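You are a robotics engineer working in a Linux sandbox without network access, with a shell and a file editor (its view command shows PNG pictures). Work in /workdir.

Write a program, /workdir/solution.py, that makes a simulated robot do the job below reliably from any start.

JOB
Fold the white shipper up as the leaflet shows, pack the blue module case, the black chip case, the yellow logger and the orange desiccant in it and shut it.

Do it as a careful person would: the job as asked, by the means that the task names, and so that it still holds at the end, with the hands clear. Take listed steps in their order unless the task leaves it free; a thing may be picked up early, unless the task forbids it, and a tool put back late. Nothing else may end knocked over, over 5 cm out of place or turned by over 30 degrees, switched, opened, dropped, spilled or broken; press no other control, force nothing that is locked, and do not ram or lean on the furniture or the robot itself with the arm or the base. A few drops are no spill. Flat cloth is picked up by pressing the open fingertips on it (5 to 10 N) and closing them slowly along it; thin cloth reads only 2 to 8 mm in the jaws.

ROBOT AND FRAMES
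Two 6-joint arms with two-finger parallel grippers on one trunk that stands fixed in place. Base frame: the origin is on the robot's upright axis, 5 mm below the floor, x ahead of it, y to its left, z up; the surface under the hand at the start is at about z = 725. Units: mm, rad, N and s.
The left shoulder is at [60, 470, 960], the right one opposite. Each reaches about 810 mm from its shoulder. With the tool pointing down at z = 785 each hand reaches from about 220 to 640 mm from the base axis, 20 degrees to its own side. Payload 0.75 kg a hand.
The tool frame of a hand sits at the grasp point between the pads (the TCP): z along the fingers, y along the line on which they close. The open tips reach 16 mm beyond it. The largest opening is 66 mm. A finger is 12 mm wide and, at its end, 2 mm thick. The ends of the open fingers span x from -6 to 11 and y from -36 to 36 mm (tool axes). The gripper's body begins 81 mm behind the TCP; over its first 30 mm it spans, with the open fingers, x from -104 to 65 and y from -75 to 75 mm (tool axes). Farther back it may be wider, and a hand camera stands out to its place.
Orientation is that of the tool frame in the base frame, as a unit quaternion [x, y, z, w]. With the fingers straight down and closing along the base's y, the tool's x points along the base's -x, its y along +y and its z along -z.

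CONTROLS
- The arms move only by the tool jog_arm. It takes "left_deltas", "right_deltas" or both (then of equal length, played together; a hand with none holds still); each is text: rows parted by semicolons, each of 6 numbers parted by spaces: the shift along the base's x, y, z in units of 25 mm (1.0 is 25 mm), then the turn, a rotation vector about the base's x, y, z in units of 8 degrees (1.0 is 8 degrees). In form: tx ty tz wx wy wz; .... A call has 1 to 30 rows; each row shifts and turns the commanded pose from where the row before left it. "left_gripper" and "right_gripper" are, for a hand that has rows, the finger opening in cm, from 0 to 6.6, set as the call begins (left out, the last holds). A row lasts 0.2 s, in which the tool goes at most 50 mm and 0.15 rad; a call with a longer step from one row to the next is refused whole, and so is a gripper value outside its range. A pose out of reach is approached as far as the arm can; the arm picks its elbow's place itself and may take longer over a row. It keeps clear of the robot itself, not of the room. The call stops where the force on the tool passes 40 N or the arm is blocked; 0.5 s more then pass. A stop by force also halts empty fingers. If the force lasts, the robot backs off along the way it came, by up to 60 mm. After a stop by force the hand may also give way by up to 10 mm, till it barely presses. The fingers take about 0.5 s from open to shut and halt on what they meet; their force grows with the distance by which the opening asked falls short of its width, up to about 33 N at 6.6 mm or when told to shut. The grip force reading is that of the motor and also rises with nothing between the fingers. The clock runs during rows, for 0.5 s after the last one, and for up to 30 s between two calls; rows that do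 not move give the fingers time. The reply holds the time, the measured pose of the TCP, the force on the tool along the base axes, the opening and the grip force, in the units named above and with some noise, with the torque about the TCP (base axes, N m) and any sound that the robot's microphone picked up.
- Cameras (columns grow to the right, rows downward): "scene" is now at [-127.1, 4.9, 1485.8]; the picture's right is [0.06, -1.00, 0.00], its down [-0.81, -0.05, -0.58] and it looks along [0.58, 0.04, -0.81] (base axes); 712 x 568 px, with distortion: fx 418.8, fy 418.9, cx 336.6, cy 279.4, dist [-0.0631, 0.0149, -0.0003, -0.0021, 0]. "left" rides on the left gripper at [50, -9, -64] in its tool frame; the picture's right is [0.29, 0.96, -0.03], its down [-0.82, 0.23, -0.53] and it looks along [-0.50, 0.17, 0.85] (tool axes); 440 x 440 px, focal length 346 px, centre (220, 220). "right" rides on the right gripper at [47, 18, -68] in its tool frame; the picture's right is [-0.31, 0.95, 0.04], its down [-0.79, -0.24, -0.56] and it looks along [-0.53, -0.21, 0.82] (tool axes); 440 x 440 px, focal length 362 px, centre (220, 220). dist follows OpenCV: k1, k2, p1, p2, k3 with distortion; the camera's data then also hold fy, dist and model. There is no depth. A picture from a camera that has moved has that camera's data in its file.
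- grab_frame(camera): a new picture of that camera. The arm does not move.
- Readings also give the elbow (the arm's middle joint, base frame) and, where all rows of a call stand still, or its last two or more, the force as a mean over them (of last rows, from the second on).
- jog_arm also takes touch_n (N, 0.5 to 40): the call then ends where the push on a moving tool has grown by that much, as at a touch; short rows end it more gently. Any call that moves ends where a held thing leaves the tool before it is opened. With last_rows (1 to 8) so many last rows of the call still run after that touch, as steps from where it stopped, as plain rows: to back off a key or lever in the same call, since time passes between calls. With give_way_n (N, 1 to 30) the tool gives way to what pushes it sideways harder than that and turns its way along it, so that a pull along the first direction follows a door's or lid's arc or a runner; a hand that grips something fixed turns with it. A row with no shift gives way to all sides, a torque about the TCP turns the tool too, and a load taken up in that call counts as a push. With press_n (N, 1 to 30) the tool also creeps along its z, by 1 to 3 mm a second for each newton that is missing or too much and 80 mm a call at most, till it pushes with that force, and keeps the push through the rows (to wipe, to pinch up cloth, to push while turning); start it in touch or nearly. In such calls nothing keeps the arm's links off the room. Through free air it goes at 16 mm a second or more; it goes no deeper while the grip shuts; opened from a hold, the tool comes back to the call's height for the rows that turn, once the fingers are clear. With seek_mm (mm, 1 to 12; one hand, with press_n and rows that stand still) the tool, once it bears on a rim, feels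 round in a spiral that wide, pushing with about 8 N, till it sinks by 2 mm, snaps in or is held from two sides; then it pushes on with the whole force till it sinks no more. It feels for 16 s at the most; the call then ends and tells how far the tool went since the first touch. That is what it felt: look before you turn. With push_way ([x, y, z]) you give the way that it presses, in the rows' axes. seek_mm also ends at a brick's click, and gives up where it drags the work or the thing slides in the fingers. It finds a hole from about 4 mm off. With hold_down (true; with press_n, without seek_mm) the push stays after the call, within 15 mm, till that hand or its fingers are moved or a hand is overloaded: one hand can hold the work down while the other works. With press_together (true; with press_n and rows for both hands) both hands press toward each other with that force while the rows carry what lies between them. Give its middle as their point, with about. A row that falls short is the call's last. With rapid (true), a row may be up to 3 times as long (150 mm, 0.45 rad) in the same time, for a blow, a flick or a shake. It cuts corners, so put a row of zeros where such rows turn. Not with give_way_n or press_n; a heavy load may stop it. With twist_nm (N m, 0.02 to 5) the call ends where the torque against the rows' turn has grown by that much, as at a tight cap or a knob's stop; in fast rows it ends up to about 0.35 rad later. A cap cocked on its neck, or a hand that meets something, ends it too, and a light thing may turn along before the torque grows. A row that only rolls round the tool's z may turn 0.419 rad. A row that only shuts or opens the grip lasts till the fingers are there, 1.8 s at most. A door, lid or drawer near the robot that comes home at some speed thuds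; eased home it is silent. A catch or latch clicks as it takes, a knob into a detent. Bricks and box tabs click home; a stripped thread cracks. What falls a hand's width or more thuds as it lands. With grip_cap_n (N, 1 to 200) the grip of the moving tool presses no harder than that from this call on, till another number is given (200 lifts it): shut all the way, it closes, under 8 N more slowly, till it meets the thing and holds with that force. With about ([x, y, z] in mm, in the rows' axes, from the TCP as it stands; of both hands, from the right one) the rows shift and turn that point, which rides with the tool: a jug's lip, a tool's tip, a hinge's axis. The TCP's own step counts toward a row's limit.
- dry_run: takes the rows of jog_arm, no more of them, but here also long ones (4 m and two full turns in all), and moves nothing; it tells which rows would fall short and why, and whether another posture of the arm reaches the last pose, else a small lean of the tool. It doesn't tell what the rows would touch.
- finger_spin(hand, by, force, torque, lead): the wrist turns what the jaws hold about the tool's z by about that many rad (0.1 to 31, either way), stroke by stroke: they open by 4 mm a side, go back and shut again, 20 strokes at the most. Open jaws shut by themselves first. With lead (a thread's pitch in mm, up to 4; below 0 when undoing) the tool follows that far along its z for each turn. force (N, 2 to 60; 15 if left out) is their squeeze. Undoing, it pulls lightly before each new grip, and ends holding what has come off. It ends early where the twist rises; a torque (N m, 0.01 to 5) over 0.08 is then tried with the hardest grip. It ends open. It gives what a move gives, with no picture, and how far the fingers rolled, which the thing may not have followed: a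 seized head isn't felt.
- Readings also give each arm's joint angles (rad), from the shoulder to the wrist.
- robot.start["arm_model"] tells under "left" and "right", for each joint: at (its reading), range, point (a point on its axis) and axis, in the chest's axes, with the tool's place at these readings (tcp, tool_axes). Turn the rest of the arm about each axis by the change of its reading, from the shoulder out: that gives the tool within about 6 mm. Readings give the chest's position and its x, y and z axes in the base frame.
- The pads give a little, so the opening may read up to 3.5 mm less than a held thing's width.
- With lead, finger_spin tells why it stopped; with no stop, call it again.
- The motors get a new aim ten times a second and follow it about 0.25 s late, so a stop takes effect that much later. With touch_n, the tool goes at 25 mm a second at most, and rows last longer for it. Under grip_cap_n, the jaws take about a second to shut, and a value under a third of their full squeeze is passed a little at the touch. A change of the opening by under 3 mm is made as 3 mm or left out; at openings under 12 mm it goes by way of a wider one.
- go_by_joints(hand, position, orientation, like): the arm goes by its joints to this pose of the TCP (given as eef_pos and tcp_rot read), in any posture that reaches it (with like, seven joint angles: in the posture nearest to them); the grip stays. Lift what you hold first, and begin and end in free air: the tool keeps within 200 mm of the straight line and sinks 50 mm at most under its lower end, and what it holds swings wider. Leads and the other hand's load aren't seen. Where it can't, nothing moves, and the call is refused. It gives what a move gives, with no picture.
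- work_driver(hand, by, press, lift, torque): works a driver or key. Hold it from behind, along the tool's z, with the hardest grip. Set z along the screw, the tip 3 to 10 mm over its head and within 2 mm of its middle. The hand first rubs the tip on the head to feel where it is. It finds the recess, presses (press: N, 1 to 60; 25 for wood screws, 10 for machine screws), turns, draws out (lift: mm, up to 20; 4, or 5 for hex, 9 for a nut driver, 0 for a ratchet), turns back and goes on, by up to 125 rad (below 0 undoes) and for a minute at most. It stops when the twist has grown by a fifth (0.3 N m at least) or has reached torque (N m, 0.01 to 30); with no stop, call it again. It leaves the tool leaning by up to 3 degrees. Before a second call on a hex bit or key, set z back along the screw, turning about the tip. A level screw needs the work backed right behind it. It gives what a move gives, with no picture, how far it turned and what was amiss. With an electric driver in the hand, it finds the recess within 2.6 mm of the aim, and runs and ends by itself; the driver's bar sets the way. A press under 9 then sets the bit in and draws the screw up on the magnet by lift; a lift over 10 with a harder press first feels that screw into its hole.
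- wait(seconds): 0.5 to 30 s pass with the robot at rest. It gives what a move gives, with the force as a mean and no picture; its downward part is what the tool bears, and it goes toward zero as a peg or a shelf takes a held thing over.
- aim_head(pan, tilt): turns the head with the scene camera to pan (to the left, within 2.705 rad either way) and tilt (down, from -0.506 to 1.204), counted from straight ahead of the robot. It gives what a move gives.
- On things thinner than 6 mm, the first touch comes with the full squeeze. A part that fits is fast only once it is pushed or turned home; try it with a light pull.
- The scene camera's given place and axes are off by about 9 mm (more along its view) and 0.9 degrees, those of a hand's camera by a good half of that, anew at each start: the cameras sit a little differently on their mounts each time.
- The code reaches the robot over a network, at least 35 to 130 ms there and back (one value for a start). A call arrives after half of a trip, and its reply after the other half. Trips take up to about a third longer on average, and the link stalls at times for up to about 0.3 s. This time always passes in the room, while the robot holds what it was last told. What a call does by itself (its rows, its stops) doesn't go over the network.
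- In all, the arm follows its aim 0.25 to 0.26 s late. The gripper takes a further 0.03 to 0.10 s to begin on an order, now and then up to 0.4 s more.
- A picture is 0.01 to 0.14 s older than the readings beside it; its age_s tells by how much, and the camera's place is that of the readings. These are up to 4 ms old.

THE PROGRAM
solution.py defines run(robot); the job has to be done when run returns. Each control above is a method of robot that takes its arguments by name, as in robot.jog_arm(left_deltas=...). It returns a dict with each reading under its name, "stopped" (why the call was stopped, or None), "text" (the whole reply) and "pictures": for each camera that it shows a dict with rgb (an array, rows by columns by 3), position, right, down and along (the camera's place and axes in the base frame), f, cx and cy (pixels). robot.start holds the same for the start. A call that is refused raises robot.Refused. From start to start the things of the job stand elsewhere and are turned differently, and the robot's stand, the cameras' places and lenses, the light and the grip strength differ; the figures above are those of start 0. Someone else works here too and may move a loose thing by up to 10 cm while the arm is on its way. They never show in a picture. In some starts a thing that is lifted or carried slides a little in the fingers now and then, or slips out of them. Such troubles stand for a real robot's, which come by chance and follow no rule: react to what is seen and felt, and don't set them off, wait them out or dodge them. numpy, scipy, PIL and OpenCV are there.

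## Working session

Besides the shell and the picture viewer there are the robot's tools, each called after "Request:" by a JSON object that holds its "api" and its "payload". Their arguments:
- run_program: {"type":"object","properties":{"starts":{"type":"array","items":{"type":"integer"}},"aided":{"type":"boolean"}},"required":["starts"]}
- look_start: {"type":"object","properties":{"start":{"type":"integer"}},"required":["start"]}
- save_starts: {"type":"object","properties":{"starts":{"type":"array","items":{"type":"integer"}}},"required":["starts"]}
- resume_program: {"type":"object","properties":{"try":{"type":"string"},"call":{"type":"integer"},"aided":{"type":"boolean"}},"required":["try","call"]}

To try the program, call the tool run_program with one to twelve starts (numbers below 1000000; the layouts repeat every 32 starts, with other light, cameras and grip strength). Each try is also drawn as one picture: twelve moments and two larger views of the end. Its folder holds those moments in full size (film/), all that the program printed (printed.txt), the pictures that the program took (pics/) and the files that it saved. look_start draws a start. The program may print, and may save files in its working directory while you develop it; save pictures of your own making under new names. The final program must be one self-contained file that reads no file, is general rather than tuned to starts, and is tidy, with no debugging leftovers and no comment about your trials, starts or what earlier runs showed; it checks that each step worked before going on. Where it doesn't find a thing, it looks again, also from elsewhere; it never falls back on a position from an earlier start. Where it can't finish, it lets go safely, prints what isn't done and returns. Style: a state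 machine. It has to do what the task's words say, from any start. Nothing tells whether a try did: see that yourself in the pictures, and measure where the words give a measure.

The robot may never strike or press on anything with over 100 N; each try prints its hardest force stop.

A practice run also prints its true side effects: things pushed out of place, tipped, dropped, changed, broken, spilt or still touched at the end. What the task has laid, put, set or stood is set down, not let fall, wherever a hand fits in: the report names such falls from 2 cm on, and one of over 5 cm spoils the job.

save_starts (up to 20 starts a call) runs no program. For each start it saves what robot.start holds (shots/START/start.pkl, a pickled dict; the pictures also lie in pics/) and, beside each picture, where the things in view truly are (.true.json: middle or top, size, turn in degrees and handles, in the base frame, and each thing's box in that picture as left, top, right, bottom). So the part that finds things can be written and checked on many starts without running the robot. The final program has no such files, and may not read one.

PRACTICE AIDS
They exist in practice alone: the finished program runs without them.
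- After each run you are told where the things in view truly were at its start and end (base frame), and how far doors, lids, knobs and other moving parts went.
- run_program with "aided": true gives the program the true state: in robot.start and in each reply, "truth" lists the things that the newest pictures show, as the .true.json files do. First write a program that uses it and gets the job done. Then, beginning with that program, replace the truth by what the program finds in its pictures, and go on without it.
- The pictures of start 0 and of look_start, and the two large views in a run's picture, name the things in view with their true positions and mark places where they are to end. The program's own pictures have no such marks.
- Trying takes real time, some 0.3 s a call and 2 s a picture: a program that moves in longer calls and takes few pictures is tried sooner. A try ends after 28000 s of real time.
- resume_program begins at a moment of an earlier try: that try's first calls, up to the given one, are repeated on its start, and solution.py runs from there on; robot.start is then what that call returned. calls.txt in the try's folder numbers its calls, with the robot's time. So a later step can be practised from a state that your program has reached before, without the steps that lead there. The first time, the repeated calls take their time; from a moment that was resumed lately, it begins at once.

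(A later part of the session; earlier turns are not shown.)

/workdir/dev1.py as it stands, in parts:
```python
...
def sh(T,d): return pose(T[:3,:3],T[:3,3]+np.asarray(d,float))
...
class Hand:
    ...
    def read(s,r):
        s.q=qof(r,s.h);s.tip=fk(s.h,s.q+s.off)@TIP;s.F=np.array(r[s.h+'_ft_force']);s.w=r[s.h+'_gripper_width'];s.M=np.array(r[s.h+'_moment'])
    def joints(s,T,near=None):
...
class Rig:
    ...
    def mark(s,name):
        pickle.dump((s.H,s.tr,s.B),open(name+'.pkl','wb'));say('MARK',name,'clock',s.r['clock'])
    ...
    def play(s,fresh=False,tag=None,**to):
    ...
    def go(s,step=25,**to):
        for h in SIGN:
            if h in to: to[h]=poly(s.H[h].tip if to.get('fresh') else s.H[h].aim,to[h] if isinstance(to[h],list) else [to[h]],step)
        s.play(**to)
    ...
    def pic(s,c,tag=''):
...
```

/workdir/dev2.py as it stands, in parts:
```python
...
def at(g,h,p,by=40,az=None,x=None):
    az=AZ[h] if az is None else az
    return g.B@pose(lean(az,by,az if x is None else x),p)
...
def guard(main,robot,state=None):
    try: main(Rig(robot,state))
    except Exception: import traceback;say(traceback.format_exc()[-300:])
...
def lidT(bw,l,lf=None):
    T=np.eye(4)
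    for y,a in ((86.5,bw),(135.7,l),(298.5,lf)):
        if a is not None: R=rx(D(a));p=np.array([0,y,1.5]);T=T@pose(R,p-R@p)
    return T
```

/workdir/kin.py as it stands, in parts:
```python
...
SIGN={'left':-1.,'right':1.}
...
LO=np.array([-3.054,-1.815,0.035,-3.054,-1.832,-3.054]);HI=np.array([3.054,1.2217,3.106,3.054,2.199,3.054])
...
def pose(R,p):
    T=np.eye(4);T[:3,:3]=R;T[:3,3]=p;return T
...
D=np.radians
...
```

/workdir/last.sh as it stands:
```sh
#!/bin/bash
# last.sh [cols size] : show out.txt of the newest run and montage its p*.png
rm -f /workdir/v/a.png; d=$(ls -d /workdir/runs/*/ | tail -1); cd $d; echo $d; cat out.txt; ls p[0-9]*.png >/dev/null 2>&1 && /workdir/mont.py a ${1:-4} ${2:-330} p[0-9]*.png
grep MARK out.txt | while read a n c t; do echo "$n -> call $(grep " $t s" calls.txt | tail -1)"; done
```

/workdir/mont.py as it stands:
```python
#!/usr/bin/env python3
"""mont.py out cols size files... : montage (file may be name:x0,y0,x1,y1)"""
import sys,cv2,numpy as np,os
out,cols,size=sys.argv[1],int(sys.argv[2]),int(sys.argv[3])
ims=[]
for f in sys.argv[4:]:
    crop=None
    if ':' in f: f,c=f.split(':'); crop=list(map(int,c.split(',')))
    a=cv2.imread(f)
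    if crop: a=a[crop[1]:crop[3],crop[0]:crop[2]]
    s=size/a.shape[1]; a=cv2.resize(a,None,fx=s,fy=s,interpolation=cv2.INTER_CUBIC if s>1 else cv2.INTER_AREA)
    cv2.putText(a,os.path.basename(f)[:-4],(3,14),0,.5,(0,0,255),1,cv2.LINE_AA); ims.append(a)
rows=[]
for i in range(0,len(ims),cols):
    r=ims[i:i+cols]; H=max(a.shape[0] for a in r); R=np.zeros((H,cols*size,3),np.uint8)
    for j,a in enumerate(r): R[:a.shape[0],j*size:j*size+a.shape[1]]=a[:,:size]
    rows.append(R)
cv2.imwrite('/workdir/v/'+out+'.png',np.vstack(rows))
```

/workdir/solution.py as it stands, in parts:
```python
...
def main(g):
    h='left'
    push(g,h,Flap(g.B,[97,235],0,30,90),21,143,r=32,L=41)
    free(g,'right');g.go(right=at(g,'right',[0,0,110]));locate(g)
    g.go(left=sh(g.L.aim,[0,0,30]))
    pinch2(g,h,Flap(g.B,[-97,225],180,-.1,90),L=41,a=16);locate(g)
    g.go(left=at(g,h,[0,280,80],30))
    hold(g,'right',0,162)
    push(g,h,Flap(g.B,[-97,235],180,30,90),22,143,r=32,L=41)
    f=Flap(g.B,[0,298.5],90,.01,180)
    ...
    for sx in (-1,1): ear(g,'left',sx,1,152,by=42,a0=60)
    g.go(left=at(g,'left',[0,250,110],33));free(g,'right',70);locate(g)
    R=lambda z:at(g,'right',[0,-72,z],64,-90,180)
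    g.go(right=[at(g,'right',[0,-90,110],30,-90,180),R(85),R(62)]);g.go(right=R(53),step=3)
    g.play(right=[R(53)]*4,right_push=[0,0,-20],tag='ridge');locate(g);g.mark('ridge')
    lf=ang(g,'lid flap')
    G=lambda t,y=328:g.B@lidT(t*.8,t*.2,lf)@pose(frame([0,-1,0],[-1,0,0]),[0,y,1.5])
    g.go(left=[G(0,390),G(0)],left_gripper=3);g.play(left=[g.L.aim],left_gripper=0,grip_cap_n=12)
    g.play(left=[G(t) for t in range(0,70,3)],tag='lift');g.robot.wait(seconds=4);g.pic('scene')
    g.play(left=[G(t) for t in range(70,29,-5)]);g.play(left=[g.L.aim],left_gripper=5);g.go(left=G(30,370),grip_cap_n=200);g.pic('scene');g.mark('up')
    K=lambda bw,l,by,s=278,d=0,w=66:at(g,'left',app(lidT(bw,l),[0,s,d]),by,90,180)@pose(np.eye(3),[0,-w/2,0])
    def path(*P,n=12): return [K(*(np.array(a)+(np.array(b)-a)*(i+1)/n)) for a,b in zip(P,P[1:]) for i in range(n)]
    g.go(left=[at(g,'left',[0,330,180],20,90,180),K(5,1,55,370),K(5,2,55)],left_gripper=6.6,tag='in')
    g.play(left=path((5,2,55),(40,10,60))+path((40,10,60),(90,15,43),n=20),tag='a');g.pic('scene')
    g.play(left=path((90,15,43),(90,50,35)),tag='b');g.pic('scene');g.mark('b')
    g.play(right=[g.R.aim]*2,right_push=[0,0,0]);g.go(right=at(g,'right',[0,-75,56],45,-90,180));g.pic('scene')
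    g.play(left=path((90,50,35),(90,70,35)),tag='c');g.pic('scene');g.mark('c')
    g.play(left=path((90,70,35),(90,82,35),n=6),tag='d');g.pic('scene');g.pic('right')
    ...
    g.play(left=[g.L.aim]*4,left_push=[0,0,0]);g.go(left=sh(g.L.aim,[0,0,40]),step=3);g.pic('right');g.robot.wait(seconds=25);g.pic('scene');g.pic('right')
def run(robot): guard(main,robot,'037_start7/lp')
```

```bash
cd /workdir && ./last.sh 6 230
```

```text
/workdir/runs/051_start7/
  cmd 143 meas 107.0 r 36.0 [ 9.6 -1.5  1. ]
  cmd 155 meas 136.8 r 28.0 [3.3 0.  7. ]
  cmd 161.1675664353239 meas 146.1 r 28.0 [3.4 0.8 6.4]
   pic 1 l  [405.0, -53.0, 717.0] 1.0 0 iw=97.7 lbe=74.4 llw=0.6 ls=89.0 lf=23.1 rbe=76.0 rlw=152.9 rs=88.9
   pic 2 s  [405.0, -52.0, 717.0] 1.0 0 fw=89.5 iw=97.7 ls=89.0 lf=23.1 rbe=76.0 rfe=89.6 rlw=91.2 rs=88.9 wt=81.3
down [-15.7   3.9  -2.2  65.9]
press [-16.1   3.8  -2.2  65.9]
shut [-13.8   4.   -2.1  55.3]
roll [-14.5   5.4  34.   50.3]
   pic 3 l  [404.0, -52.0, 717.0] 1.0 0 fw=89.5 iw=97.7 lbe=74.4 llw=50.5 ls=89.0 lf=23.1 rfe=89.6 rs=88.9 wt=81.3
eased [-14.1   5.8  34.8  49.8]
   pic 4 s  [405.0, -53.0, 717.0] 1.0 0 fw=89.5 iw=97.7 lbe=74.4 llw=22.7 ls=89.0 rbe=76.0 rfe=89.6 rs=88.9 wt=81.3
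hold r aim [ -0.  162.    9.8] err [-0.4  3.4 -1.4] F [ 3.  4. 18.] w 0.0
  cmd 143 meas 126.2 r 24.0 [-8.2  3.6  8.1]
  cmd 155 meas 146.8 r 25.0 [-7.4  2.2  7.7]
   pic 5 l  [406.0, -54.0, 717.0] 1.0 0 iw=97.8 lbe=74.3 llw=145.4 ls=88.9 lf=23.1 rbe=76.0 rlw=91.2 rs=88.9
  cmd 115 meas 98.2 r 29.0 [-6.   7.1  3.6]
  cmd 127 meas 112.7 r 28.0 [-5.6  8.5  4.9]
  cmd 129.25709898539534 meas 112.9 r 27.0 [-3.5  6.6  4.7]
  cmd 131.40270892124533 meas 116.4 r 27.0 [-3.6  7.   5.9]
   pic 6 l  [406.0, -54.0, 717.0] 1.0 0 iw=97.8 lbe=74.3 llw=86.5 ls=88.9 lf=106.7 rbe=76.0 rlw=91.2 rs=88.9
   pic 7 s  [406.0, -54.0, 717.0] 1.0 0 fw=89.5 iw=97.8 llw=86.5 ls=88.9 lf=62.6 rfe=89.6 rlw=91.2 rs=88.9 wt=81.3
MARK lid clock 517.5
hold r aim [  0.  -25.    7.4] err [-0.9  2.4 -1.5] F [-2. -1. 20.] w 0.0
ear l aim [-50.9  49.8  17. ] err [ 4.3  5.  -1.7] F [-2.  7.  4.] w 54.7
   pic 8 l  [406.0, -54.0, 717.0] 1.0 0 fw=89.5 iw=97.8 lbe=148.3 ls=88.9 rbe=76.0 rfe=89.6 rs=88.9 wt=81.3
ear l aim [50.9 49.8 17. ] err [-1.2  1.6 -1.6] F [-7.  6.  4.] w 54.7
   pic 9 l  [406.0, -54.0, 717.0] 1.0 0 fw=89.5 iw=97.8 lbe=88.3 ls=88.9 rbe=151.6 rfe=89.6 rs=88.9 wt=81.3
   pic 10 s  [406.0, -53.0, 717.0] 1.0 0 fw=89.5 iw=97.8 lbe=88.3 ls=88.9 lf=62.6 rfe=89.6 rlw=87.0 rs=88.9 wt=81.3
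ridge r aim [  0. -72.  53.] err [-1.8  1.3 -1.6] F [-2.  1. 29.] w 0.0
   pic 11 s  [406.0, -53.0, 717.0] 1.0 0 fw=90.0 iw=90.6 llw=86.5 ls=89.2 lf=62.6 rfe=89.6 rlw=87.0 rs=89.2 wt=89.9
MARK ridge clock 580.7
e 26, in joints
    if q is None or (q-s.off<LO).any() or (q-s.off>HI).any(): raise ValueError(f'unreachable {s.h} {T[:3,3]} {q}')
                                                              ^^^^^^^^^^^^^^^^^^^^^^^^^^^^^^^^^^^^^^^^^^^^^^^^^^^^
ValueError: unreachable left [403.1 111.  928. ] None

lid -> call 229 517.5 s jog_arm
ridge -> call 253 580.7 s jog_arm
```

View /workdir/v/a.png

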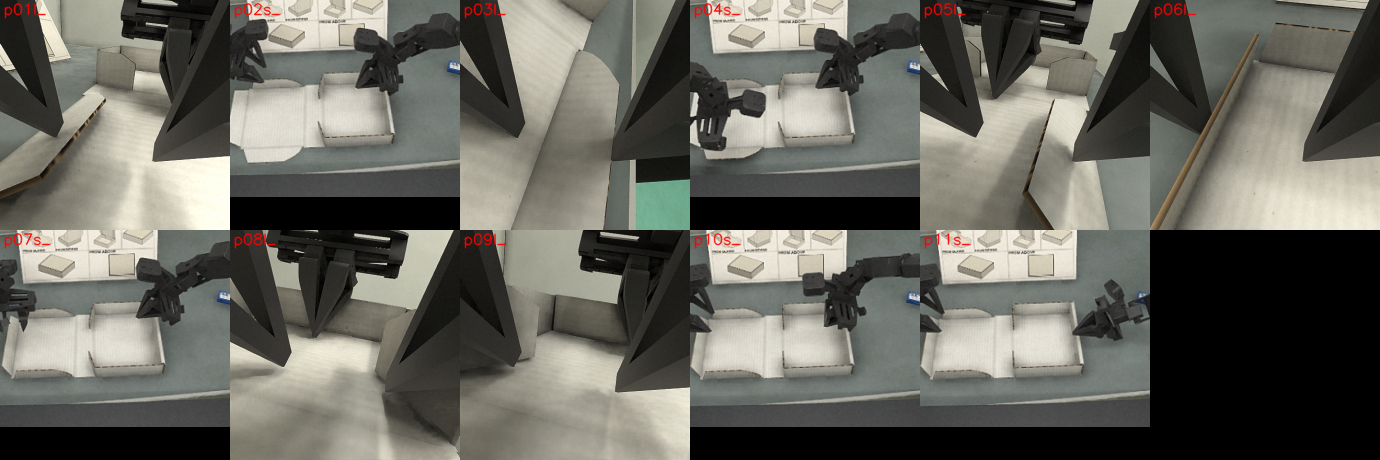

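```bash
cd /workdir && cat > dry.py <<'E'
import sys,re,pickle,dev1,dev2,traceback
from dev1 import *
import solution
st=re.search(r"guard\(main,robot,'(.*)'\)",open('solution.py').read()).group(1)
g=Rig.__new__(Rig);g.H,g.tr,g.B=pickle.load(open('runs/'+st+'.pkl','rb'));g.L,g.R=g.H['left'],g.H['right'];g.log=[];g.r=dict(stopped=None,text='',clock=0)
class Rb:
    def wait(s,**k): return g.r
    def jog_arm(s,**k):
        for h in SIGN:
            if h+'_deltas' in k:
                a=np.array([[float(x) for x in r.split()] for r in k[h+'_deltas'].split(';')])
                assert np.linalg.norm(a[:,:3],axis=1).max()<2 and np.linalg.norm(a[:,3:],axis=1).max()*D(8)<.15,'long row'
                H=g.H[h];Q=np.array(H.qc)
                if np.abs(np.diff(Q,axis=0)).max()>.45 or (Q>HI).any() or (Q<LO).any(): print('joint trouble',h,np.abs(np.diff(Q,axis=0)).max(0).round(2),(Q-HI).max(0).round(2),traceback.extract_stack()[1].lineno)
                H.q=H.qd;H.tip=H.aim;H.w=k.get(h+'_gripper',H.w/10)*10
g.robot=Rb();g.took=g.pic=g.mark=lambda *a:None;dev1.say=dev2.say=solution.say=lambda *a:None
try: solution.main(g);print('dry ok')
except Exception as e: print([f.lineno for f in traceback.extract_tb(e.__traceback__) if 'solution' in f.filename],repr(e))
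E
python3 - <<'E'
s=open('solution.py').read()
a=s.index("    h='left'");b=s.index("    lf=ang")
s=s[:a]+s[b:]
s=s.replace('037_start7/lp','051_start7/ridge').replace('range(0,70,3)','range(0,58,3)').replace('range(70,29,-5)','range(55,29,-5)')
open('solution.py','w').write(s)
E
python3 dry.py
```

```text
dry ok
```

Request:
{"api": "resume_program", "payload": {"try": "051_start7", "call": 253, "aided": true}}

```text
start 7: the program ran to its end; ended at 683 s after 38 calls; force stops 0; side effects: shipper lid is still touched; picture: runs/052_start7/film.png
truly, at the start (base frame, mm): white shipper middle [443.0, -56.0, 717.0], turned 11.0 degrees; blue module case middle [545.0, -388.0, 723.0], turned -109.0 degrees; white shipper inside top [443.0, -55.0, 718.0], turned 11.0 degrees; black chip case middle [335.0, 446.0, 724.0], turned 71.0 degrees; yellow logger middle [459.0, -474.0, 724.0], turned 98.0 degrees; orange desiccant middle [458.0, 402.0, 724.0], turned -28.0 degrees; white shipper left front ear middle [340.0, -190.0, 717.0], turned to -0.0 degrees (shut 90.0, open 0.0); white shipper front wall middle [463.0, -166.0, 717.0], turned to -0.0 degrees (shut 90.0, open 0.0); white shipper wall top middle [469.0, -193.0, 717.0], turned to -0.0 degrees (shut 90.0, open 0.0); white shipper inner wall middle [474.0, -220.0, 717.0], turned to -0.0 degrees (shut 90.0, open 0.0); white shipper left side middle [319.0, -80.0, 717.0], turned to 0.0 degrees (shut 90.0, open 0.0); white shipper lid middle [403.0, 157.0, 717.0], turned to 0.0 degrees (shut 90.0, open 0.0); white shipper lid flap middle [384.0, 257.0, 717.0], turned to 0.0 degrees (shut 90.0, open 0.0); white shipper left lid wing middle [288.0, 139.0, 717.0], turned to 0.0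 degrees (shut 90.0, open 0.0); white shipper back wall middle [422.0, 53.0, 717.0], turned to -0.0 degrees (shut 90.0, open 0.0); white shipper right lid wing middle [516.0, 182.0, 717.0], turned to 0.0 degrees (shut 90.0, open 0.0)
truly, at the end (base frame, mm): white shipper middle [410.0, -59.0, 717.0], turned -2.0 degrees; white shipper inside top [411.0, -58.0, 718.0], turned -2.0 degrees; black chip case middle [335.0, 446.0, 724.0], turned 71.0 degrees; yellow logger middle [459.0, -474.0, 724.0], turned 98.0 degrees; white shipper lid flap middle [407.0, -145.0, 816.0], turned to -5.8 degrees (shut 90.0, open 0.0); white shipper wall top middle [407.0, -143.0, 766.0], turned to 92.2 degrees (shut 90.0, open 0.0); white shipper lid middle [411.0, -48.0, 787.0], turned to 78.7 degrees (shut 90.0, open 0.0); white shipper inner wall middle [407.0, -139.0, 741.0], turned to 86.9 degrees (shut 90.0, open 0.0); white shipper front wall middle [407.0, -146.0, 741.0], turned to 89.4 degrees (shut 90.0, open 0.0); white shipper left front ear middle [335.0, -140.0, 741.0], turned to 89.6 degrees (shut 90.0, open 0.0); white shipper right front ear middle [479.0, -146.0, 742.0], turned to 89.6 degrees (shut 90.0, open 0.0); white shipper left lid wing middle [313.0, -52.0, 770.0], turned to 87.7 degrees (shut 90.0, open 0.0); white shipper right lid wing middle [508.0, -60.0, 770.0], turned to 87.8 degrees (shut 90.0, open 0.0); white shipper left side middle [309.0, -55.0, 741.0], turned to 89.6 degrees (shut 90.0, open 0.0); white shipper right side middle [512.0, -64.0, 741.0], turned to 89.6 degrees (shut 90.0, open 0.0); white shipper back wall middle [414.0, 29.0, 741.0], turned to 85.9 degrees (shut 90.0, open 0.0)
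truly, parts that move: white shipper left front ear turns from 90 (shut) to 0 (open) degrees: -0 at the start, -0 to 89.6 on the way, 89.6 at the end; white shipper front wall turns from 90 (shut) to 0 (open) degrees: -0 at the start, -0 to 90 on the way, 89.4 at the end; white shipper wall top turns from 90 (shut) to 0 (open) degrees: -0 at the start, -0 to 93.3 on the way, 92.2 at the end; white shipper inner wall turns from 90 (shut) to 0 (open) degrees: -0 at the start, -0 to 97.8 on the way, 86.9 at the end; white shipper left side turns from 90 (shut) to 0 (open) degrees: 0 at the start, 0 to 89.7 on the way, 89.6 at the end; white shipper lid turns from 90 (shut) to 0 (open) degrees: 0 at the start, -1.3 to 89.6 on the way, 78.7 at the end; white shipper lid flap turns from 90 (shut) to 0 (open) degrees: 0 at the start, -38.1 to 106.7 on the way, -5.8 at the end; white shipper left lid wing turns from 90 (shut) to 0 (open) degrees: 0 at the start, 0 to 145.4 on the way, 87.7 at the end
```

```bash
cd /workdir && ./last.sh 5 260
```

```text
/workdir/runs/052_start7/
lift l aim [  0.  195.  198.8] err [-0.5  2.5 -1.9] F [-8. 11. -1.] w 2.2
   pic 1 s  [407.0, -53.0, 718.0] 1.0 1 fw=89.9 iw=87.3 lfe=89.6 llw=86.5 ls=89.6 l=13.2 lf=64.4 rfe=89.6 rs=89.6 wt=93.3
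   pic 2 s  [407.0, -54.0, 717.0] 1.0 0 fw=89.5 iw=87.2 lfe=89.6 llw=86.5 ls=89.6 l=-1.3 lf=62.6 rfe=89.6 rs=89.6 wt=93.3
MARK up clock 602.5
in l aim [  0.  258.   48.7] err [-3.4  1.1 -2.2] F [-4.  2.  4.] w 65.7
a l aim [  0.  27. 211.] err [ 2.7  2.6 -3. ] F [-6.  7. -0.] w 65.8
   pic 3 s  [407.0, -54.0, 718.0] 1.0 1 fw=89.8 iw=86.8 lfe=89.6 llw=86.5 ls=89.7 l=11.4 lf=63.1 rfe=89.6 rlw=87.0 wt=93.3
b l aim [  0.  -48.6 162.2] err [ 5.   2.8 -0.5] F [-8. 13. -0.] w 65.9
   pic 4 s  [407.0, -54.0, 718.0] 1.0 1 fw=90.0 iw=86.8 lfe=89.6 llw=86.8 ls=89.7 l=48.1 lf=63.1 rfe=89.6 rlw=87.0 wt=93.3
MARK b clock 617.4
   pic 5 s  [407.0, -58.0, 717.0] 1.0 0 fw=89.4 iw=86.9 lfe=89.6 llw=86.6 ls=89.7 l=47.3 lf=63.0 rfe=89.6 rlw=87.0 wt=92.3
c l aim [  0.  -73.7 119.7] err [13.1  4.6  9.9] F [-6. 18.  9.] w 65.9
   pic 6 s  [417.0, -60.0, 717.0] 0.0 0 bw=89.9 fw=89.4 iw=86.9 lfe=89.6 llw=87.6 ls=89.7 l=64.8 lf=40.1 rfe=89.6 rlw=87.6 rs=89.7 wt=92.3
MARK c clock 623.8
d l aim [  0.  -81.2  90.9] err [12.2  4.   7.4] F [-5. 13.  5.] w 65.2
   pic 7 s  [416.0, -53.0, 717.0] -1.0 0 bw=90.5 fw=89.4 iw=86.9 lfe=89.6 llw=87.7 ls=89.7 l=79.1 lf=-38.0 rfe=89.6 rlw=87.7 rs=89.7 wt=92.3
   pic 8 r  [416.0, -53.0, 717.0] -1.0 0 fw=89.4 iw=86.9 lfe=89.6 llw=87.7 ls=89.7 l=79.1 lf=-38.1 rfe=89.6 rlw=87.7 rs=89.7 wt=92.3
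   pic 9 r  [410.0, -56.0, 717.0] -3.0 0 fw=89.4 iw=86.9 lfe=89.6 llw=87.8 ls=89.7 l=81.0 lf=-5.9 rfe=89.6 rlw=87.8 rs=89.7 wt=92.3
e l aim [  0.  -82.8  71.1] err [ 3.7 -1.2  4.6] F [-8. 13.  6.] w 65.7
   pic 10 s  [410.0, -57.0, 717.0] -3.0 0 bw=90.5 fw=89.4 iw=86.9 lfe=89.6 llw=87.8 ls=89.7 l=88.7 lf=-5.9 rfe=89.6 rlw=87.8 rs=89.7 wt=92.2
   pic 11 r  [410.0, -57.0, 717.0] -3.0 0 bw=90.5 fw=89.4 iw=86.9 lfe=89.6 llw=87.8 ls=89.7 l=88.7 lf=-5.9 rfe=89.6 rlw=87.8 rs=89.7 wt=92.2
press l aim [  0.  -82.8  71.1] err [ 3.3 -2.1  4.3] F [ 4. -5. 11.] w 64.7
   pic 12 s  [411.0, -59.0, 717.0] -2.0 0 bw=89.8 fw=89.4 iw=86.9 lfe=89.6 llw=87.8 ls=89.7 l=89.6 lf=-13.0 rfe=89.6 rlw=87.8 rs=89.7 wt=92.2
MARK shut clock 635.7
   pic 13 r  [410.0, -59.0, 717.0] -2.0 0 bw=85.9 fw=89.4 iw=86.9 lfe=89.6 llw=87.7 ls=89.7 l=78.7 lf=-5.8 rfe=89.6 rlw=87.8 rs=89.6 wt=92.2
   pic 14 s  [410.0, -59.0, 717.0] -2.0 0 bw=85.9 fw=89.4 iw=86.9 lfe=89.6 llw=87.7 ls=89.6 l=78.7 lf=-5.8 rfe=89.6 rlw=87.8 rs=89.6 wt=92.2
   pic 15 r  [410.0, -59.0, 717.0] -2.0 0 bw=85.9 fw=89.4 iw=86.9 lfe=89.6 llw=87.7 ls=89.6 l=78.7 lf=-5.8 rfe=89.6 rlw=87.8 rs=89.6 wt=92.2
up -> call 261 602.5 s jog_arm
b -> call 267 617.4 s jog_arm
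c -> call 272 623.8 s jog_arm
shut -> call 283 635.7 s jog_arm
```

View /workdir/v/a.png

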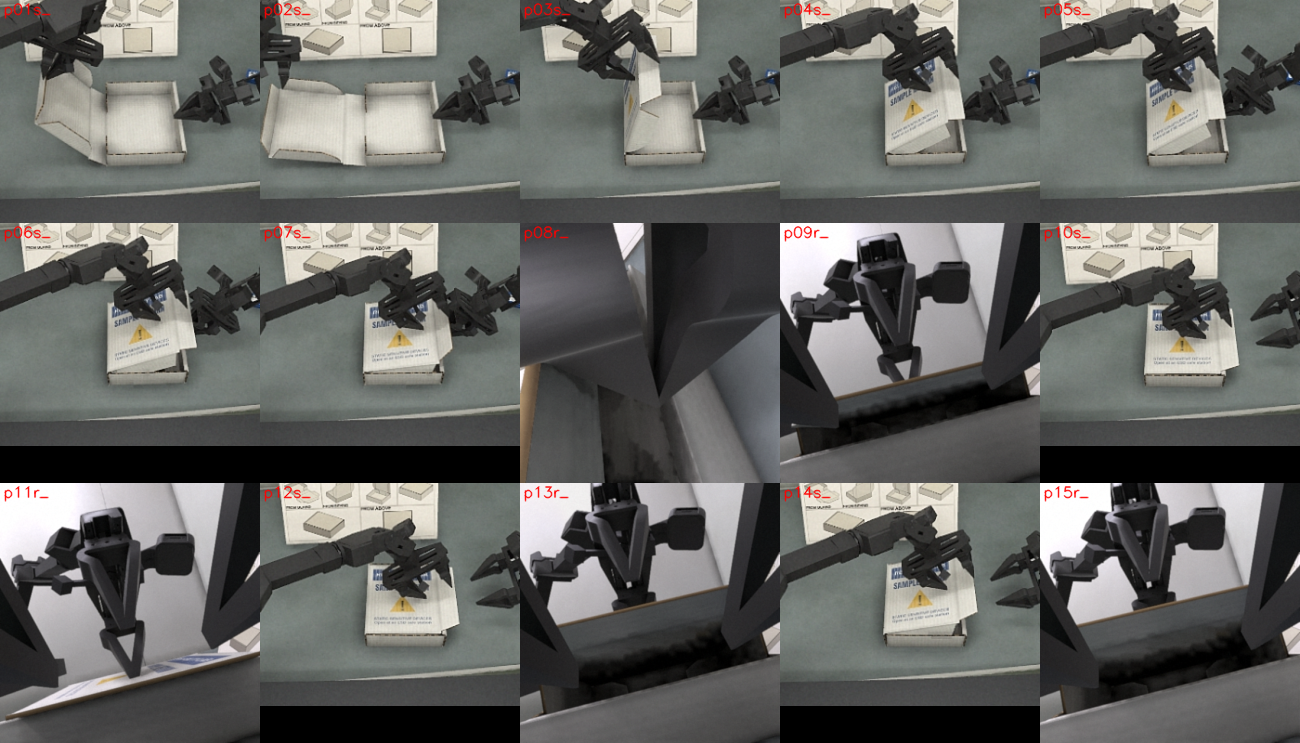

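```bash
cd /workdir && cat > solution.py <<'E'
import sys; sys.path.insert(0,'/workdir')
from dev2 import *
def main(g):
    K=lambda bw,l,by,s=278,d=0,w=66:at(g,'left',app(lidT(bw,l),[0,s,d]),by,90,180)@pose(np.eye(3),[0,-w/2,0])
    def path(*P,n=12): return [K(*(np.array(a)+(np.array(b)-a)*(i+1)/n)) for a,b in zip(P,P[1:]) for i in range(n)]
    R=lambda p:at(g,'right',p,64,-90,180)
    T=lambda l,lf:R(app(lidT(90,l,lf),[0,298.5+19,-1]))
    g.play(left=path((90,50,35),(90,64,35),n=7),tag='c');g.pic('scene');g.mark('c')
    g.play(right=[g.R.aim]*2,right_push=[0,0,0]);g.go(right=[R([0,-74,59]),R([0,-112,64]),R([0,-108,110]),T(64,40)]);g.pic('scene')
    g.play(right=[T(64,a) for a in range(45,106,5)],tag='tuck');g.pic('scene')
    g.play(left=[K(90,l,35) for l in range(65,82,2)],right=[T(l,105) for l in range(65,82,2)],tag='d');g.pic('scene');g.pic('right')
    g.go(right=[sh(g.R.aim,[0,-20,4]),sh(g.R.aim,[0,-90,20])]);g.go(right=at(g,'right',[0,-160,80],60,-90,-90),right_gripper=6.6);g.pic('right')
    g.play(left=path((90,81,35),(90,90,35),n=6),tag='e');g.pic('scene');g.pic('right')
    g.play(left=[g.L.aim]*4,left_push=[0,0,-8],tag='press');g.robot.wait(seconds=15);g.pic('scene');g.mark('shut')
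    g.play(left=[g.L.aim]*4,left_push=[0,0,0]);g.go(left=sh(g.L.aim,[0,0,40]),step=3);g.pic('right');g.robot.wait(seconds=25);g.pic('scene');g.pic('right')
def run(robot): guard(main,robot,'052_start7/b')
E
python3 dry.py
```

```text
dry ok
```

Request:
{"api": "resume_program", "payload": {"try": "052_start7", "call": 267, "aided": true}}

```text
start 7: the program ran to its end; ended at 686 s after 25 calls; force stops 0; side effects: shipper lid is still touched; picture: runs/053_start7/film.png
truly, at the start (base frame, mm): white shipper middle [443.0, -56.0, 717.0], turned 11.0 degrees; blue module case middle [545.0, -388.0, 723.0], turned -109.0 degrees; white shipper inside top [443.0, -55.0, 718.0], turned 11.0 degrees; black chip case middle [335.0, 446.0, 724.0], turned 71.0 degrees; yellow logger middle [459.0, -474.0, 724.0], turned 98.0 degrees; orange desiccant middle [458.0, 402.0, 724.0], turned -28.0 degrees; white shipper left front ear middle [340.0, -190.0, 717.0], turned to -0.0 degrees (shut 90.0, open 0.0); white shipper front wall middle [463.0, -166.0, 717.0], turned to -0.0 degrees (shut 90.0, open 0.0); white shipper wall top middle [469.0, -193.0, 717.0], turned to -0.0 degrees (shut 90.0, open 0.0); white shipper inner wall middle [474.0, -220.0, 717.0], turned to -0.0 degrees (shut 90.0, open 0.0); white shipper left side middle [319.0, -80.0, 717.0], turned to 0.0 degrees (shut 90.0, open 0.0); white shipper lid middle [403.0, 157.0, 717.0], turned to 0.0 degrees (shut 90.0, open 0.0); white shipper lid flap middle [384.0, 257.0, 717.0], turned to 0.0 degrees (shut 90.0, open 0.0); white shipper left lid wing middle [288.0, 139.0, 717.0], turned to 0.0 degrees (shut 90.0, open 0.0); white shipper back wall middle [422.0,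 53.0, 717.0], turned to -0.0 degrees (shut 90.0, open 0.0); white shipper right lid wing middle [516.0, 182.0, 717.0], turned to 0.0 degrees (shut 90.0, open 0.0)
truly, at the end (base frame, mm): white shipper middle [406.0, -43.0, 717.0], turned 1.0 degrees; blue module case middle [545.0, -388.0, 723.0], turned -109.0 degrees; white shipper inside top [406.0, -41.0, 718.0], turned 1.0 degrees; black chip case middle [335.0, 446.0, 724.0], turned 71.0 degrees; yellow logger middle [459.0, -474.0, 724.0], turned 98.0 degrees; white shipper lid flap middle [407.0, -131.0, 808.0], turned to 9.4 degrees (shut 90.0, open 0.0); white shipper wall top middle [407.0, -126.0, 766.0], turned to 92.2 degrees (shut 90.0, open 0.0); white shipper inner wall middle [407.0, -122.0, 741.0], turned to 86.9 degrees (shut 90.0, open 0.0); white shipper front wall middle [407.0, -130.0, 741.0], turned to 89.4 degrees (shut 90.0, open 0.0); white shipper lid middle [405.0, -32.0, 786.0], turned to 79.7 degrees (shut 90.0, open 0.0); white shipper right front ear middle [480.0, -125.0, 742.0], turned to 89.6 degrees (shut 90.0, open 0.0); white shipper left lid wing middle [308.0, -42.0, 768.0], turned to 87.7 degrees (shut 90.0, open 0.0); white shipper right lid wing middle [503.0, -38.0, 768.0], turned to 87.8 degrees (shut 90.0, open 0.0); white shipper left side middle [304.0, -45.0, 741.0], turned to 89.6 degrees (shut 90.0, open 0.0); white shipper right side middle [507.0, -41.0, 741.0], turned to 89.6 degrees (shut 90.0, open 0.0); white shipper back wall middle [404.0, 45.0, 741.0], turned to 86.1 degrees (shut 90.0, open 0.0)
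truly, parts that move: white shipper left front ear turns from 90 (shut) to 0 (open) degrees: -0 at the start, -0 to -0 on the way, -0 at the end; white shipper front wall turns from 90 (shut) to 0 (open) degrees: -0 at the start, -0 to 90 on the way, 89.4 at the end; white shipper wall top turns from 90 (shut) to 0 (open) degrees: -0 at the start, -0 to 93.3 on the way, 92.2 at the end; white shipper inner wall turns from 90 (shut) to 0 (open) degrees: -0 at the start, -0 to 90.8 on the way, 86.9 at the end; white shipper left side turns from 90 (shut) to 0 (open) degrees: 0 at the start, 0 to 89.7 on the way, 89.6 at the end; white shipper lid turns from 90 (shut) to 0 (open) degrees: 0 at the start, -1.3 to 91.4 on the way, 79.7 at the end; white shipper lid flap turns from 90 (shut) to 0 (open) degrees: 0 at the start, -8 to 64.4 on the way, 9.4 at the end; white shipper left lid wing turns from 90 (shut) to 0 (open) degrees: 0 at the start, 0 to 87.8 on the way, 87.7 at the end
```

```bash
cd /workdir && ./last.sh 4 300
```

```text
/workdir/runs/053_start7/
c l aim [  0.  -67.8 133.4] err [4.1 3.2 0.9] F [-6. 12.  2.] w 65.7
   pic 1 s  [407.0, -54.0, 717.0] 1.0 0 fw=89.5 iw=86.8 llw=87.6 ls=89.7 l=62.4 lf=63.1 rfe=89.6 rlw=87.6 rs=89.7 wt=93.3
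MARK c clock 619.6
   pic 2 s  [406.0, -54.0, 717.0] 1.0 0 fw=89.4 iw=86.9 llw=87.6 ls=89.7 l=62.8 lf=63.1 rfe=89.6 rlw=87.6 rs=89.7 wt=92.3
tuck r aim [  0.  -65.9 103.9] err [-1.3  0.3 -2. ] F [-4. -3.  4.] w 0.0
   pic 3 s  [406.0, -39.0, 717.0] 1.0 0 bw=90.4 fw=89.4 iw=86.9 llw=87.6 ls=89.7 l=66.7 lf=63.8 rfe=89.6 rlw=87.6 rs=89.7 wt=92.3
d l aim [  0.  -80.8  93.4] err [2.5 0.5 0.7] F [-7. 13.  2.] w 65.7
d r aim [  0.  -74.8  57. ] err [-1.9  0.9 -1.5] F [-5. -3.  5.] w 0.0
   pic 4 s  [406.0, -38.0, 717.0] 1.0 0 bw=90.5 fw=89.4 iw=86.9 llw=87.8 ls=89.7 l=81.8 lf=63.2 rfe=89.6 rlw=87.8 rs=89.7 wt=92.3
   pic 5 r  [406.0, -38.0, 717.0] 1.0 0 fw=89.4 iw=86.9 llw=87.8 ls=89.7 l=81.8 lf=63.2 rfe=89.6 rlw=87.8 rs=89.7 wt=92.3
   pic 6 r  [406.0, -38.0, 717.0] 1.0 0 bw=90.5 fw=89.4 iw=86.9 llw=87.8 ls=89.7 l=81.8 lf=63.0 rfe=89.6 rlw=87.8 rs=89.7 wt=92.3
e l aim [  0.  -82.8  71.1] err [ 3.6 -3.8 12.1] F [-3.  4.  7.] w 65.5
   pic 7 s  [407.0, -43.0, 717.0] 1.0 0 bw=90.5 fw=89.4 iw=86.9 llw=87.8 ls=89.7 l=86.3 lf=34.9 rfe=89.6 rlw=87.8 rs=89.7 wt=92.3
   pic 8 r  [407.0, -43.0, 717.0] 1.0 0 bw=90.5 fw=89.4 iw=86.9 llw=87.8 ls=89.7 l=86.3 lf=34.8 rfe=89.6 rlw=87.8 rs=89.7 wt=92.3
press l aim [  0.  -82.8  71.1] err [ 3.8 -2.6  5.1] F [-2.  6. 13.] w 64.5
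   pic 9 s  [407.0, -44.0, 717.0] 1.0 0 bw=87.9 fw=89.4 iw=86.9 llw=87.8 ls=89.7 l=91.4 lf=-8.0 rfe=89.6 rlw=87.8 rs=89.7 wt=92.2
MARK shut clock 639.4
   pic 10 r  [406.0, -43.0, 717.0] 1.0 0 bw=86.1 fw=89.4 iw=86.9 llw=87.7 ls=89.7 l=79.7 lf=9.4 rfe=89.6 rlw=87.8 rs=89.6 wt=92.2
   pic 11 s  [406.0, -43.0, 717.0] 1.0 0 bw=86.1 fw=89.4 iw=86.9 llw=87.7 ls=89.6 l=79.7 lf=9.4 rfe=89.6 rlw=87.8 rs=89.6 wt=92.2
   pic 12 r  [406.0, -43.0, 717.0] 1.0 0 bw=86.1 fw=89.4 iw=86.9 llw=87.7 ls=89.6 l=79.7 lf=9.4 rfe=89.6 rlw=87.8 rs=89.6 wt=92.2
c -> call 268 619.6 s jog_arm
shut -> call 284 639.4 s jog_arm
```

View /workdir/v/a.png

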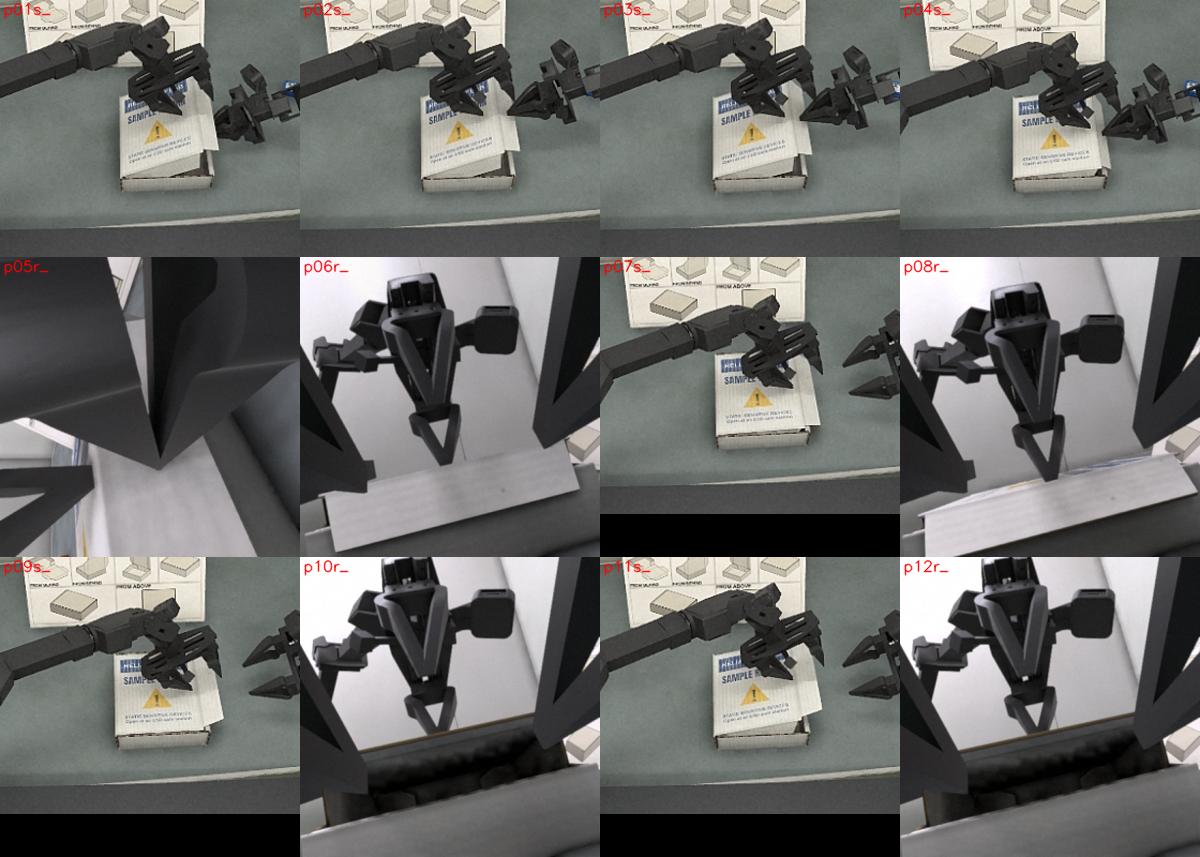

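```bash
cd /workdir && cat > solution.py <<'E'
import sys; sys.path.insert(0,'/workdir')
from dev2 import *
from scipy.optimize import brentq
def main(g):
    K=lambda bw,l,by,s=278,d=0,w=66:at(g,'left',app(lidT(bw,l),[0,s,d]),by,90,180)@pose(np.eye(3),[0,-w/2,0])
    def S(l,y=88.5,z=38):
        b=np.array([0,y,z]);P=lambda s:app(lidT(90,l),[0,s,0]);p=P(brentq(lambda s:np.linalg.norm(P(s)-b)-66,140,230));d=p-b
        return at(g,'left',(p+b)/2,np.degrees(np.arctan2(d[2],-d[1])),90,180)
    R=lambda p:at(g,'right',p,64,-90,180)
    T=lambda l,lf:R(app(lidT(90,l,lf),[0,298.5+21,-1]))
    g.go(left=[K(90,64,26,222),K(90,64,26,135),S(64,96,50),S(64,95,38),S(64)],step=6,tag='back');g.pic('scene');g.mark('s')
    g.play(right=[g.R.aim]*2,right_push=[0,0,0]);g.go(right=[R([0,-74,59]),R([0,-112,64]),R([0,-108,110]),T(64,40)]);g.pic('scene')
    g.play(right=[T(64,a) for a in range(45,126,5)],tag='tuck');g.pic('scene')
    g.play(left=[S(l) for l in range(65,82,2)],right=[T(l,125) for l in range(65,82,2)],tag='d');g.pic('scene');g.pic('right')
    g.go(right=[sh(g.R.aim,[0,-20,4]),sh(g.R.aim,[0,-90,20])]);g.go(right=at(g,'right',[0,-160,80],60,-90,-90),right_gripper=6.6);g.pic('right')
    g.play(left=[S(l) for l in range(82,93,2)],tag='e');g.pic('scene');g.pic('right')
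    g.play(left=[g.L.aim]*4,left_push=[0,0,-12],tag='press');g.robot.wait(seconds=15);g.pic('scene');g.mark('shut')
    g.play(left=[g.L.aim]*4,left_push=[0,0,0]);g.go(left=sh(g.L.aim,[0,20,60]),step=3);g.pic('right');g.robot.wait(seconds=25);g.pic('scene');g.pic('right')
def run(robot): guard(main,robot,'053_start7/c')
E
python3 dry.py
```

```text
dry ok
```

Request:
{"api": "resume_program", "payload": {"try": "053_start7", "call": 268, "aided": true}}

```text
start 7: the program ran to its end; ended at 634 s after 9 calls; force stops 1, the hardest at 40 N; side effects: shipper lid is still touched; shipper flap is still touched; picture: runs/054_start7/film.png
truly, at the start (base frame, mm): white shipper middle [443.0, -56.0, 717.0], turned 11.0 degrees; blue module case middle [545.0, -388.0, 723.0], turned -109.0 degrees; white shipper inside top [443.0, -55.0, 718.0], turned 11.0 degrees; black chip case middle [335.0, 446.0, 724.0], turned 71.0 degrees; yellow logger middle [459.0, -474.0, 724.0], turned 98.0 degrees; orange desiccant middle [458.0, 402.0, 724.0], turned -28.0 degrees; white shipper left front ear middle [340.0, -190.0, 717.0], turned to -0.0 degrees (shut 90.0, open 0.0); white shipper front wall middle [463.0, -166.0, 717.0], turned to -0.0 degrees (shut 90.0, open 0.0); white shipper wall top middle [469.0, -193.0, 717.0], turned to -0.0 degrees (shut 90.0, open 0.0); white shipper inner wall middle [474.0, -220.0, 717.0], turned to -0.0 degrees (shut 90.0, open 0.0); white shipper left side middle [319.0, -80.0, 717.0], turned to 0.0 degrees (shut 90.0, open 0.0); white shipper lid middle [403.0, 157.0, 717.0], turned to 0.0 degrees (shut 90.0, open 0.0); white shipper lid flap middle [384.0, 257.0, 717.0], turned to 0.0 degrees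 (shut 90.0, open 0.0); white shipper left lid wing middle [288.0, 139.0, 717.0], turned to 0.0 degrees (shut 90.0, open 0.0); white shipper back wall middle [422.0, 53.0, 717.0], turned to -0.0 degrees (shut 90.0, open 0.0); white shipper right lid wing middle [516.0, 182.0, 717.0], turned to 0.0 degrees (shut 90.0, open 0.0)
truly, at the end (base frame, mm): white shipper middle [406.0, -52.0, 717.0], turned 0.0 degrees; blue module case middle [545.0, -388.0, 723.0], turned -109.0 degrees; white shipper inside top [406.0, -51.0, 718.0], turned 0.0 degrees; black chip case middle [335.0, 446.0, 724.0], turned 71.0 degrees; yellow logger middle [459.0, -474.0, 724.0], turned 98.0 degrees; orange desiccant middle [458.0, 402.0, 724.0], turned -28.0 degrees; white shipper lid flap middle [407.0, -102.0, 860.0], turned to 62.8 degrees (shut 90.0, open 0.0); white shipper lid middle [406.0, -21.0, 817.0], turned to 60.1 degrees (shut 90.0, open 0.0); white shipper wall top middle [407.0, -136.0, 766.0], turned to 92.3 degrees (shut 90.0, open 0.0); white shipper inner wall middle [407.0, -132.0, 741.0], turned to 86.9 degrees (shut 90.0, open 0.0); white shipper front wall middle [407.0, -139.0, 741.0], turned to 89.4 degrees (shut 90.0, open 0.0); white shipper left lid wing middle [308.0, -36.0, 804.0], turned to 87.3 degrees (shut 90.0, open 0.0); white shipper back wall middle [406.0, 38.0, 741.0], turned to 80.5 degrees (shut 90.0, open 0.0); white shipper left side middle [305.0, -53.0, 741.0], turned to 89.7 degrees (shut 90.0, open 0.0); white shipper right back ear middle [480.0, 32.0, 741.0], turned to 89.0 degrees (shut 90.0, open 0.0); shipper leaflet middle [739.0, 46.0, 848.0], turned -89.0 degrees
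truly, parts that move: white shipper left front ear turns from 90 (shut) to 0 (open) degrees: -0 at the start, -0 to -0 on the way, -0 at the end; white shipper front wall turns from 90 (shut) to 0 (open) degrees: -0 at the start, -0 to 90 on the way, 89.4 at the end; white shipper wall top turns from 90 (shut) to 0 (open) degrees: -0 at the start, -0 to 93.3 on the way, 92.3 at the end; white shipper inner wall turns from 90 (shut) to 0 (open) degrees: -0 at the start, -0 to 86.9 on the way, 86.9 at the end; white shipper left side turns from 90 (shut) to 0 (open) degrees: 0 at the start, 0 to 89.7 on the way, 89.7 at the end; white shipper lid turns from 90 (shut) to 0 (open) degrees: 0 at the start, 0 to 62.4 on the way, 60.1 at the end; white shipper lid flap turns from 90 (shut) to 0 (open) degrees: 0 at the start, 0 to 63.1 on the way, 62.8 at the end; white shipper left lid wing turns from 90 (shut) to 0 (open) degrees: 0 at the start, 0 to 87.6 on the way, 87.3 at the end
```

```bash
cd /workdir && ./last.sh 4 300
```

```text
/workdir/runs/054_start7/
  !! stopped in row 27 (left hand): the force on the tool passed its limit at 40 N (the readings are from after the stop); the commanded pose is now the measured one []
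back l aim [ 0.  62.  57.6] err [ -9.9 -68.9  78.8] F [ 3. -2.  4.] w 65.9
   pic 1 s  [407.0, -54.0, 717.0] 1.0 0 bw=80.1 fw=89.7 iw=86.9 llw=87.3 ls=89.7 l=60.1 lf=62.8 rlw=87.6 rs=89.7 wt=92.3
MARK s clock 626.3
   pic 2 s  [406.0, -53.0, 717.0] 0.0 0 bw=80.4 fw=89.4 iw=86.9 llw=87.3 ls=89.7 l=60.1 lf=62.8 rlw=87.6 rs=89.7 wt=92.3
tuck r aim [  0.  -59.  100.9] err [1.8 1.7 6.6] F [-3. -2.  3.] w 0.0
   pic 3 s  [406.0, -52.0, 717.0] 0.0 0 bw=80.5 fw=89.4 iw=86.9 llw=87.3 ls=89.7 l=60.1 lf=62.8 rlw=87.6 rs=89.7 wt=92.3
^^^^^^^^^^^^^^^^^^^^^^^^^^^^^^^^^^^^^^^^^^^^^^^
           ~~~~~~~~~~~~^^
Refused: row 1 steps farther than a row can; nothing moved

s -> call 270 626.3 s jog_arm
```

View /workdir/v/a.png

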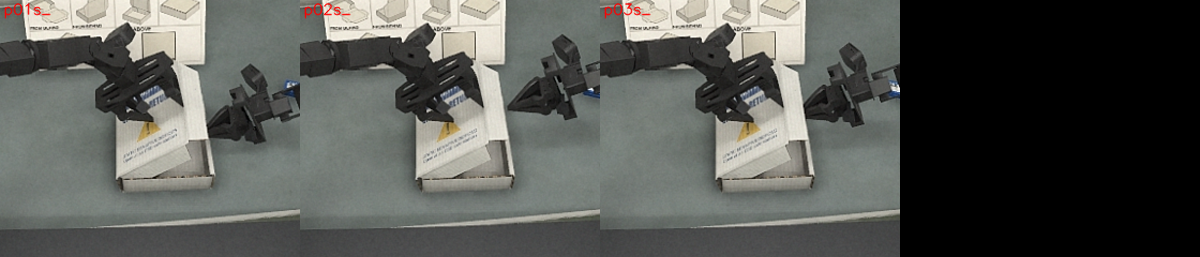

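```bash
cd /workdir && sed -i 's/K(90,64,26,135),S(64,96,50),S(64,95,38)/S(64,88,66),S(64,106,58),S(64,106,38)/' solution.py && python3 dry.py
```

```text
dry ok
```

Request:
{"api": "resume_program", "payload": {"try": "053_start7", "call": 268, "aided": true}}

```text
start 7: the program ran to its end; ended at 635 s after 9 calls; force stops 1, the hardest at 40 N; side effects: shipper lid is still touched; shipper flap is still touched; picture: runs/055_start7/film.png
truly, at the start (base frame, mm): white shipper middle [443.0, -56.0, 717.0], turned 11.0 degrees; blue module case middle [545.0, -388.0, 723.0], turned -109.0 degrees; white shipper inside top [443.0, -55.0, 718.0], turned 11.0 degrees; black chip case middle [335.0, 446.0, 724.0], turned 71.0 degrees; yellow logger middle [459.0, -474.0, 724.0], turned 98.0 degrees; orange desiccant middle [458.0, 402.0, 724.0], turned -28.0 degrees; white shipper left front ear middle [340.0, -190.0, 717.0], turned to -0.0 degrees (shut 90.0, open 0.0); white shipper front wall middle [463.0, -166.0, 717.0], turned to -0.0 degrees (shut 90.0, open 0.0); white shipper wall top middle [469.0, -193.0, 717.0], turned to -0.0 degrees (shut 90.0, open 0.0); white shipper inner wall middle [474.0, -220.0, 717.0], turned to -0.0 degrees (shut 90.0, open 0.0); white shipper left side middle [319.0, -80.0, 717.0], turned to 0.0 degrees (shut 90.0, open 0.0); white shipper lid middle [403.0, 157.0, 717.0], turned to 0.0 degrees (shut 90.0, open 0.0); white shipper lid flap middle [384.0, 257.0, 717.0], turned to 0.0 degrees (shut 90.0, open 0.0); white shipper left lid wing middle [288.0, 139.0, 717.0], turned to 0.0 degrees (shut 90.0, open 0.0); white shipper back wall middle [422.0, 53.0, 717.0], turned to -0.0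 degrees (shut 90.0, open 0.0); white shipper right lid wing middle [516.0, 182.0, 717.0], turned to 0.0 degrees (shut 90.0, open 0.0)
truly, at the end (base frame, mm): white shipper middle [407.0, -53.0, 717.0], turned 1.0 degrees; blue module case middle [545.0, -388.0, 723.0], turned -109.0 degrees; white shipper inside top [407.0, -52.0, 718.0], turned 1.0 degrees; black chip case middle [335.0, 446.0, 724.0], turned 71.0 degrees; yellow logger middle [459.0, -474.0, 724.0], turned 98.0 degrees; orange desiccant middle [458.0, 402.0, 724.0], turned -28.0 degrees; white shipper lid flap middle [407.0, -110.0, 853.0], turned to 62.8 degrees (shut 90.0, open 0.0); white shipper lid middle [406.0, -27.0, 814.0], turned to 60.4 degrees (shut 90.0, open 0.0); white shipper wall top middle [408.0, -137.0, 766.0], turned to 92.3 degrees (shut 90.0, open 0.0); white shipper inner wall middle [407.0, -133.0, 741.0], turned to 86.9 degrees (shut 90.0, open 0.0); white shipper front wall middle [408.0, -140.0, 741.0], turned to 89.4 degrees (shut 90.0, open 0.0); white shipper left lid wing middle [309.0, -41.0, 801.0], turned to 87.5 degrees (shut 90.0, open 0.0); white shipper right lid wing middle [504.0, -40.0, 801.0], turned to 87.6 degrees (shut 90.0, open 0.0); white shipper back wall middle [406.0, 36.0, 741.0], turned to 83.1 degrees (shut 90.0, open 0.0); white shipper left side middle [305.0, -54.0, 741.0], turned to 89.7 degrees (shut 90.0, open 0.0); white shipper right back ear middle [480.0, 31.0, 741.0], turned to 89.5 degrees (shut 90.0, open 0.0)
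truly, parts that move: white shipper left front ear turns from 90 (shut) to 0 (open) degrees: -0 at the start, -0 to -0 on the way, -0 at the end; white shipper front wall turns from 90 (shut) to 0 (open) degrees: -0 at the start, -0 to 90 on the way, 89.4 at the end; white shipper wall top turns from 90 (shut) to 0 (open) degrees: -0 at the start, -0 to 93.3 on the way, 92.3 at the end; white shipper inner wall turns from 90 (shut) to 0 (open) degrees: -0 at the start, -0 to 86.9 on the way, 86.9 at the end; white shipper left side turns from 90 (shut) to 0 (open) degrees: 0 at the start, 0 to 89.7 on the way, 89.7 at the end; white shipper lid turns from 90 (shut) to 0 (open) degrees: 0 at the start, 0 to 62.4 on the way, 60.4 at the end; white shipper lid flap turns from 90 (shut) to 0 (open) degrees: 0 at the start, 0 to 63.1 on the way, 62.8 at the end; white shipper left lid wing turns from 90 (shut) to 0 (open) degrees: 0 at the start, 0 to 87.6 on the way, 87.5 at the end
```

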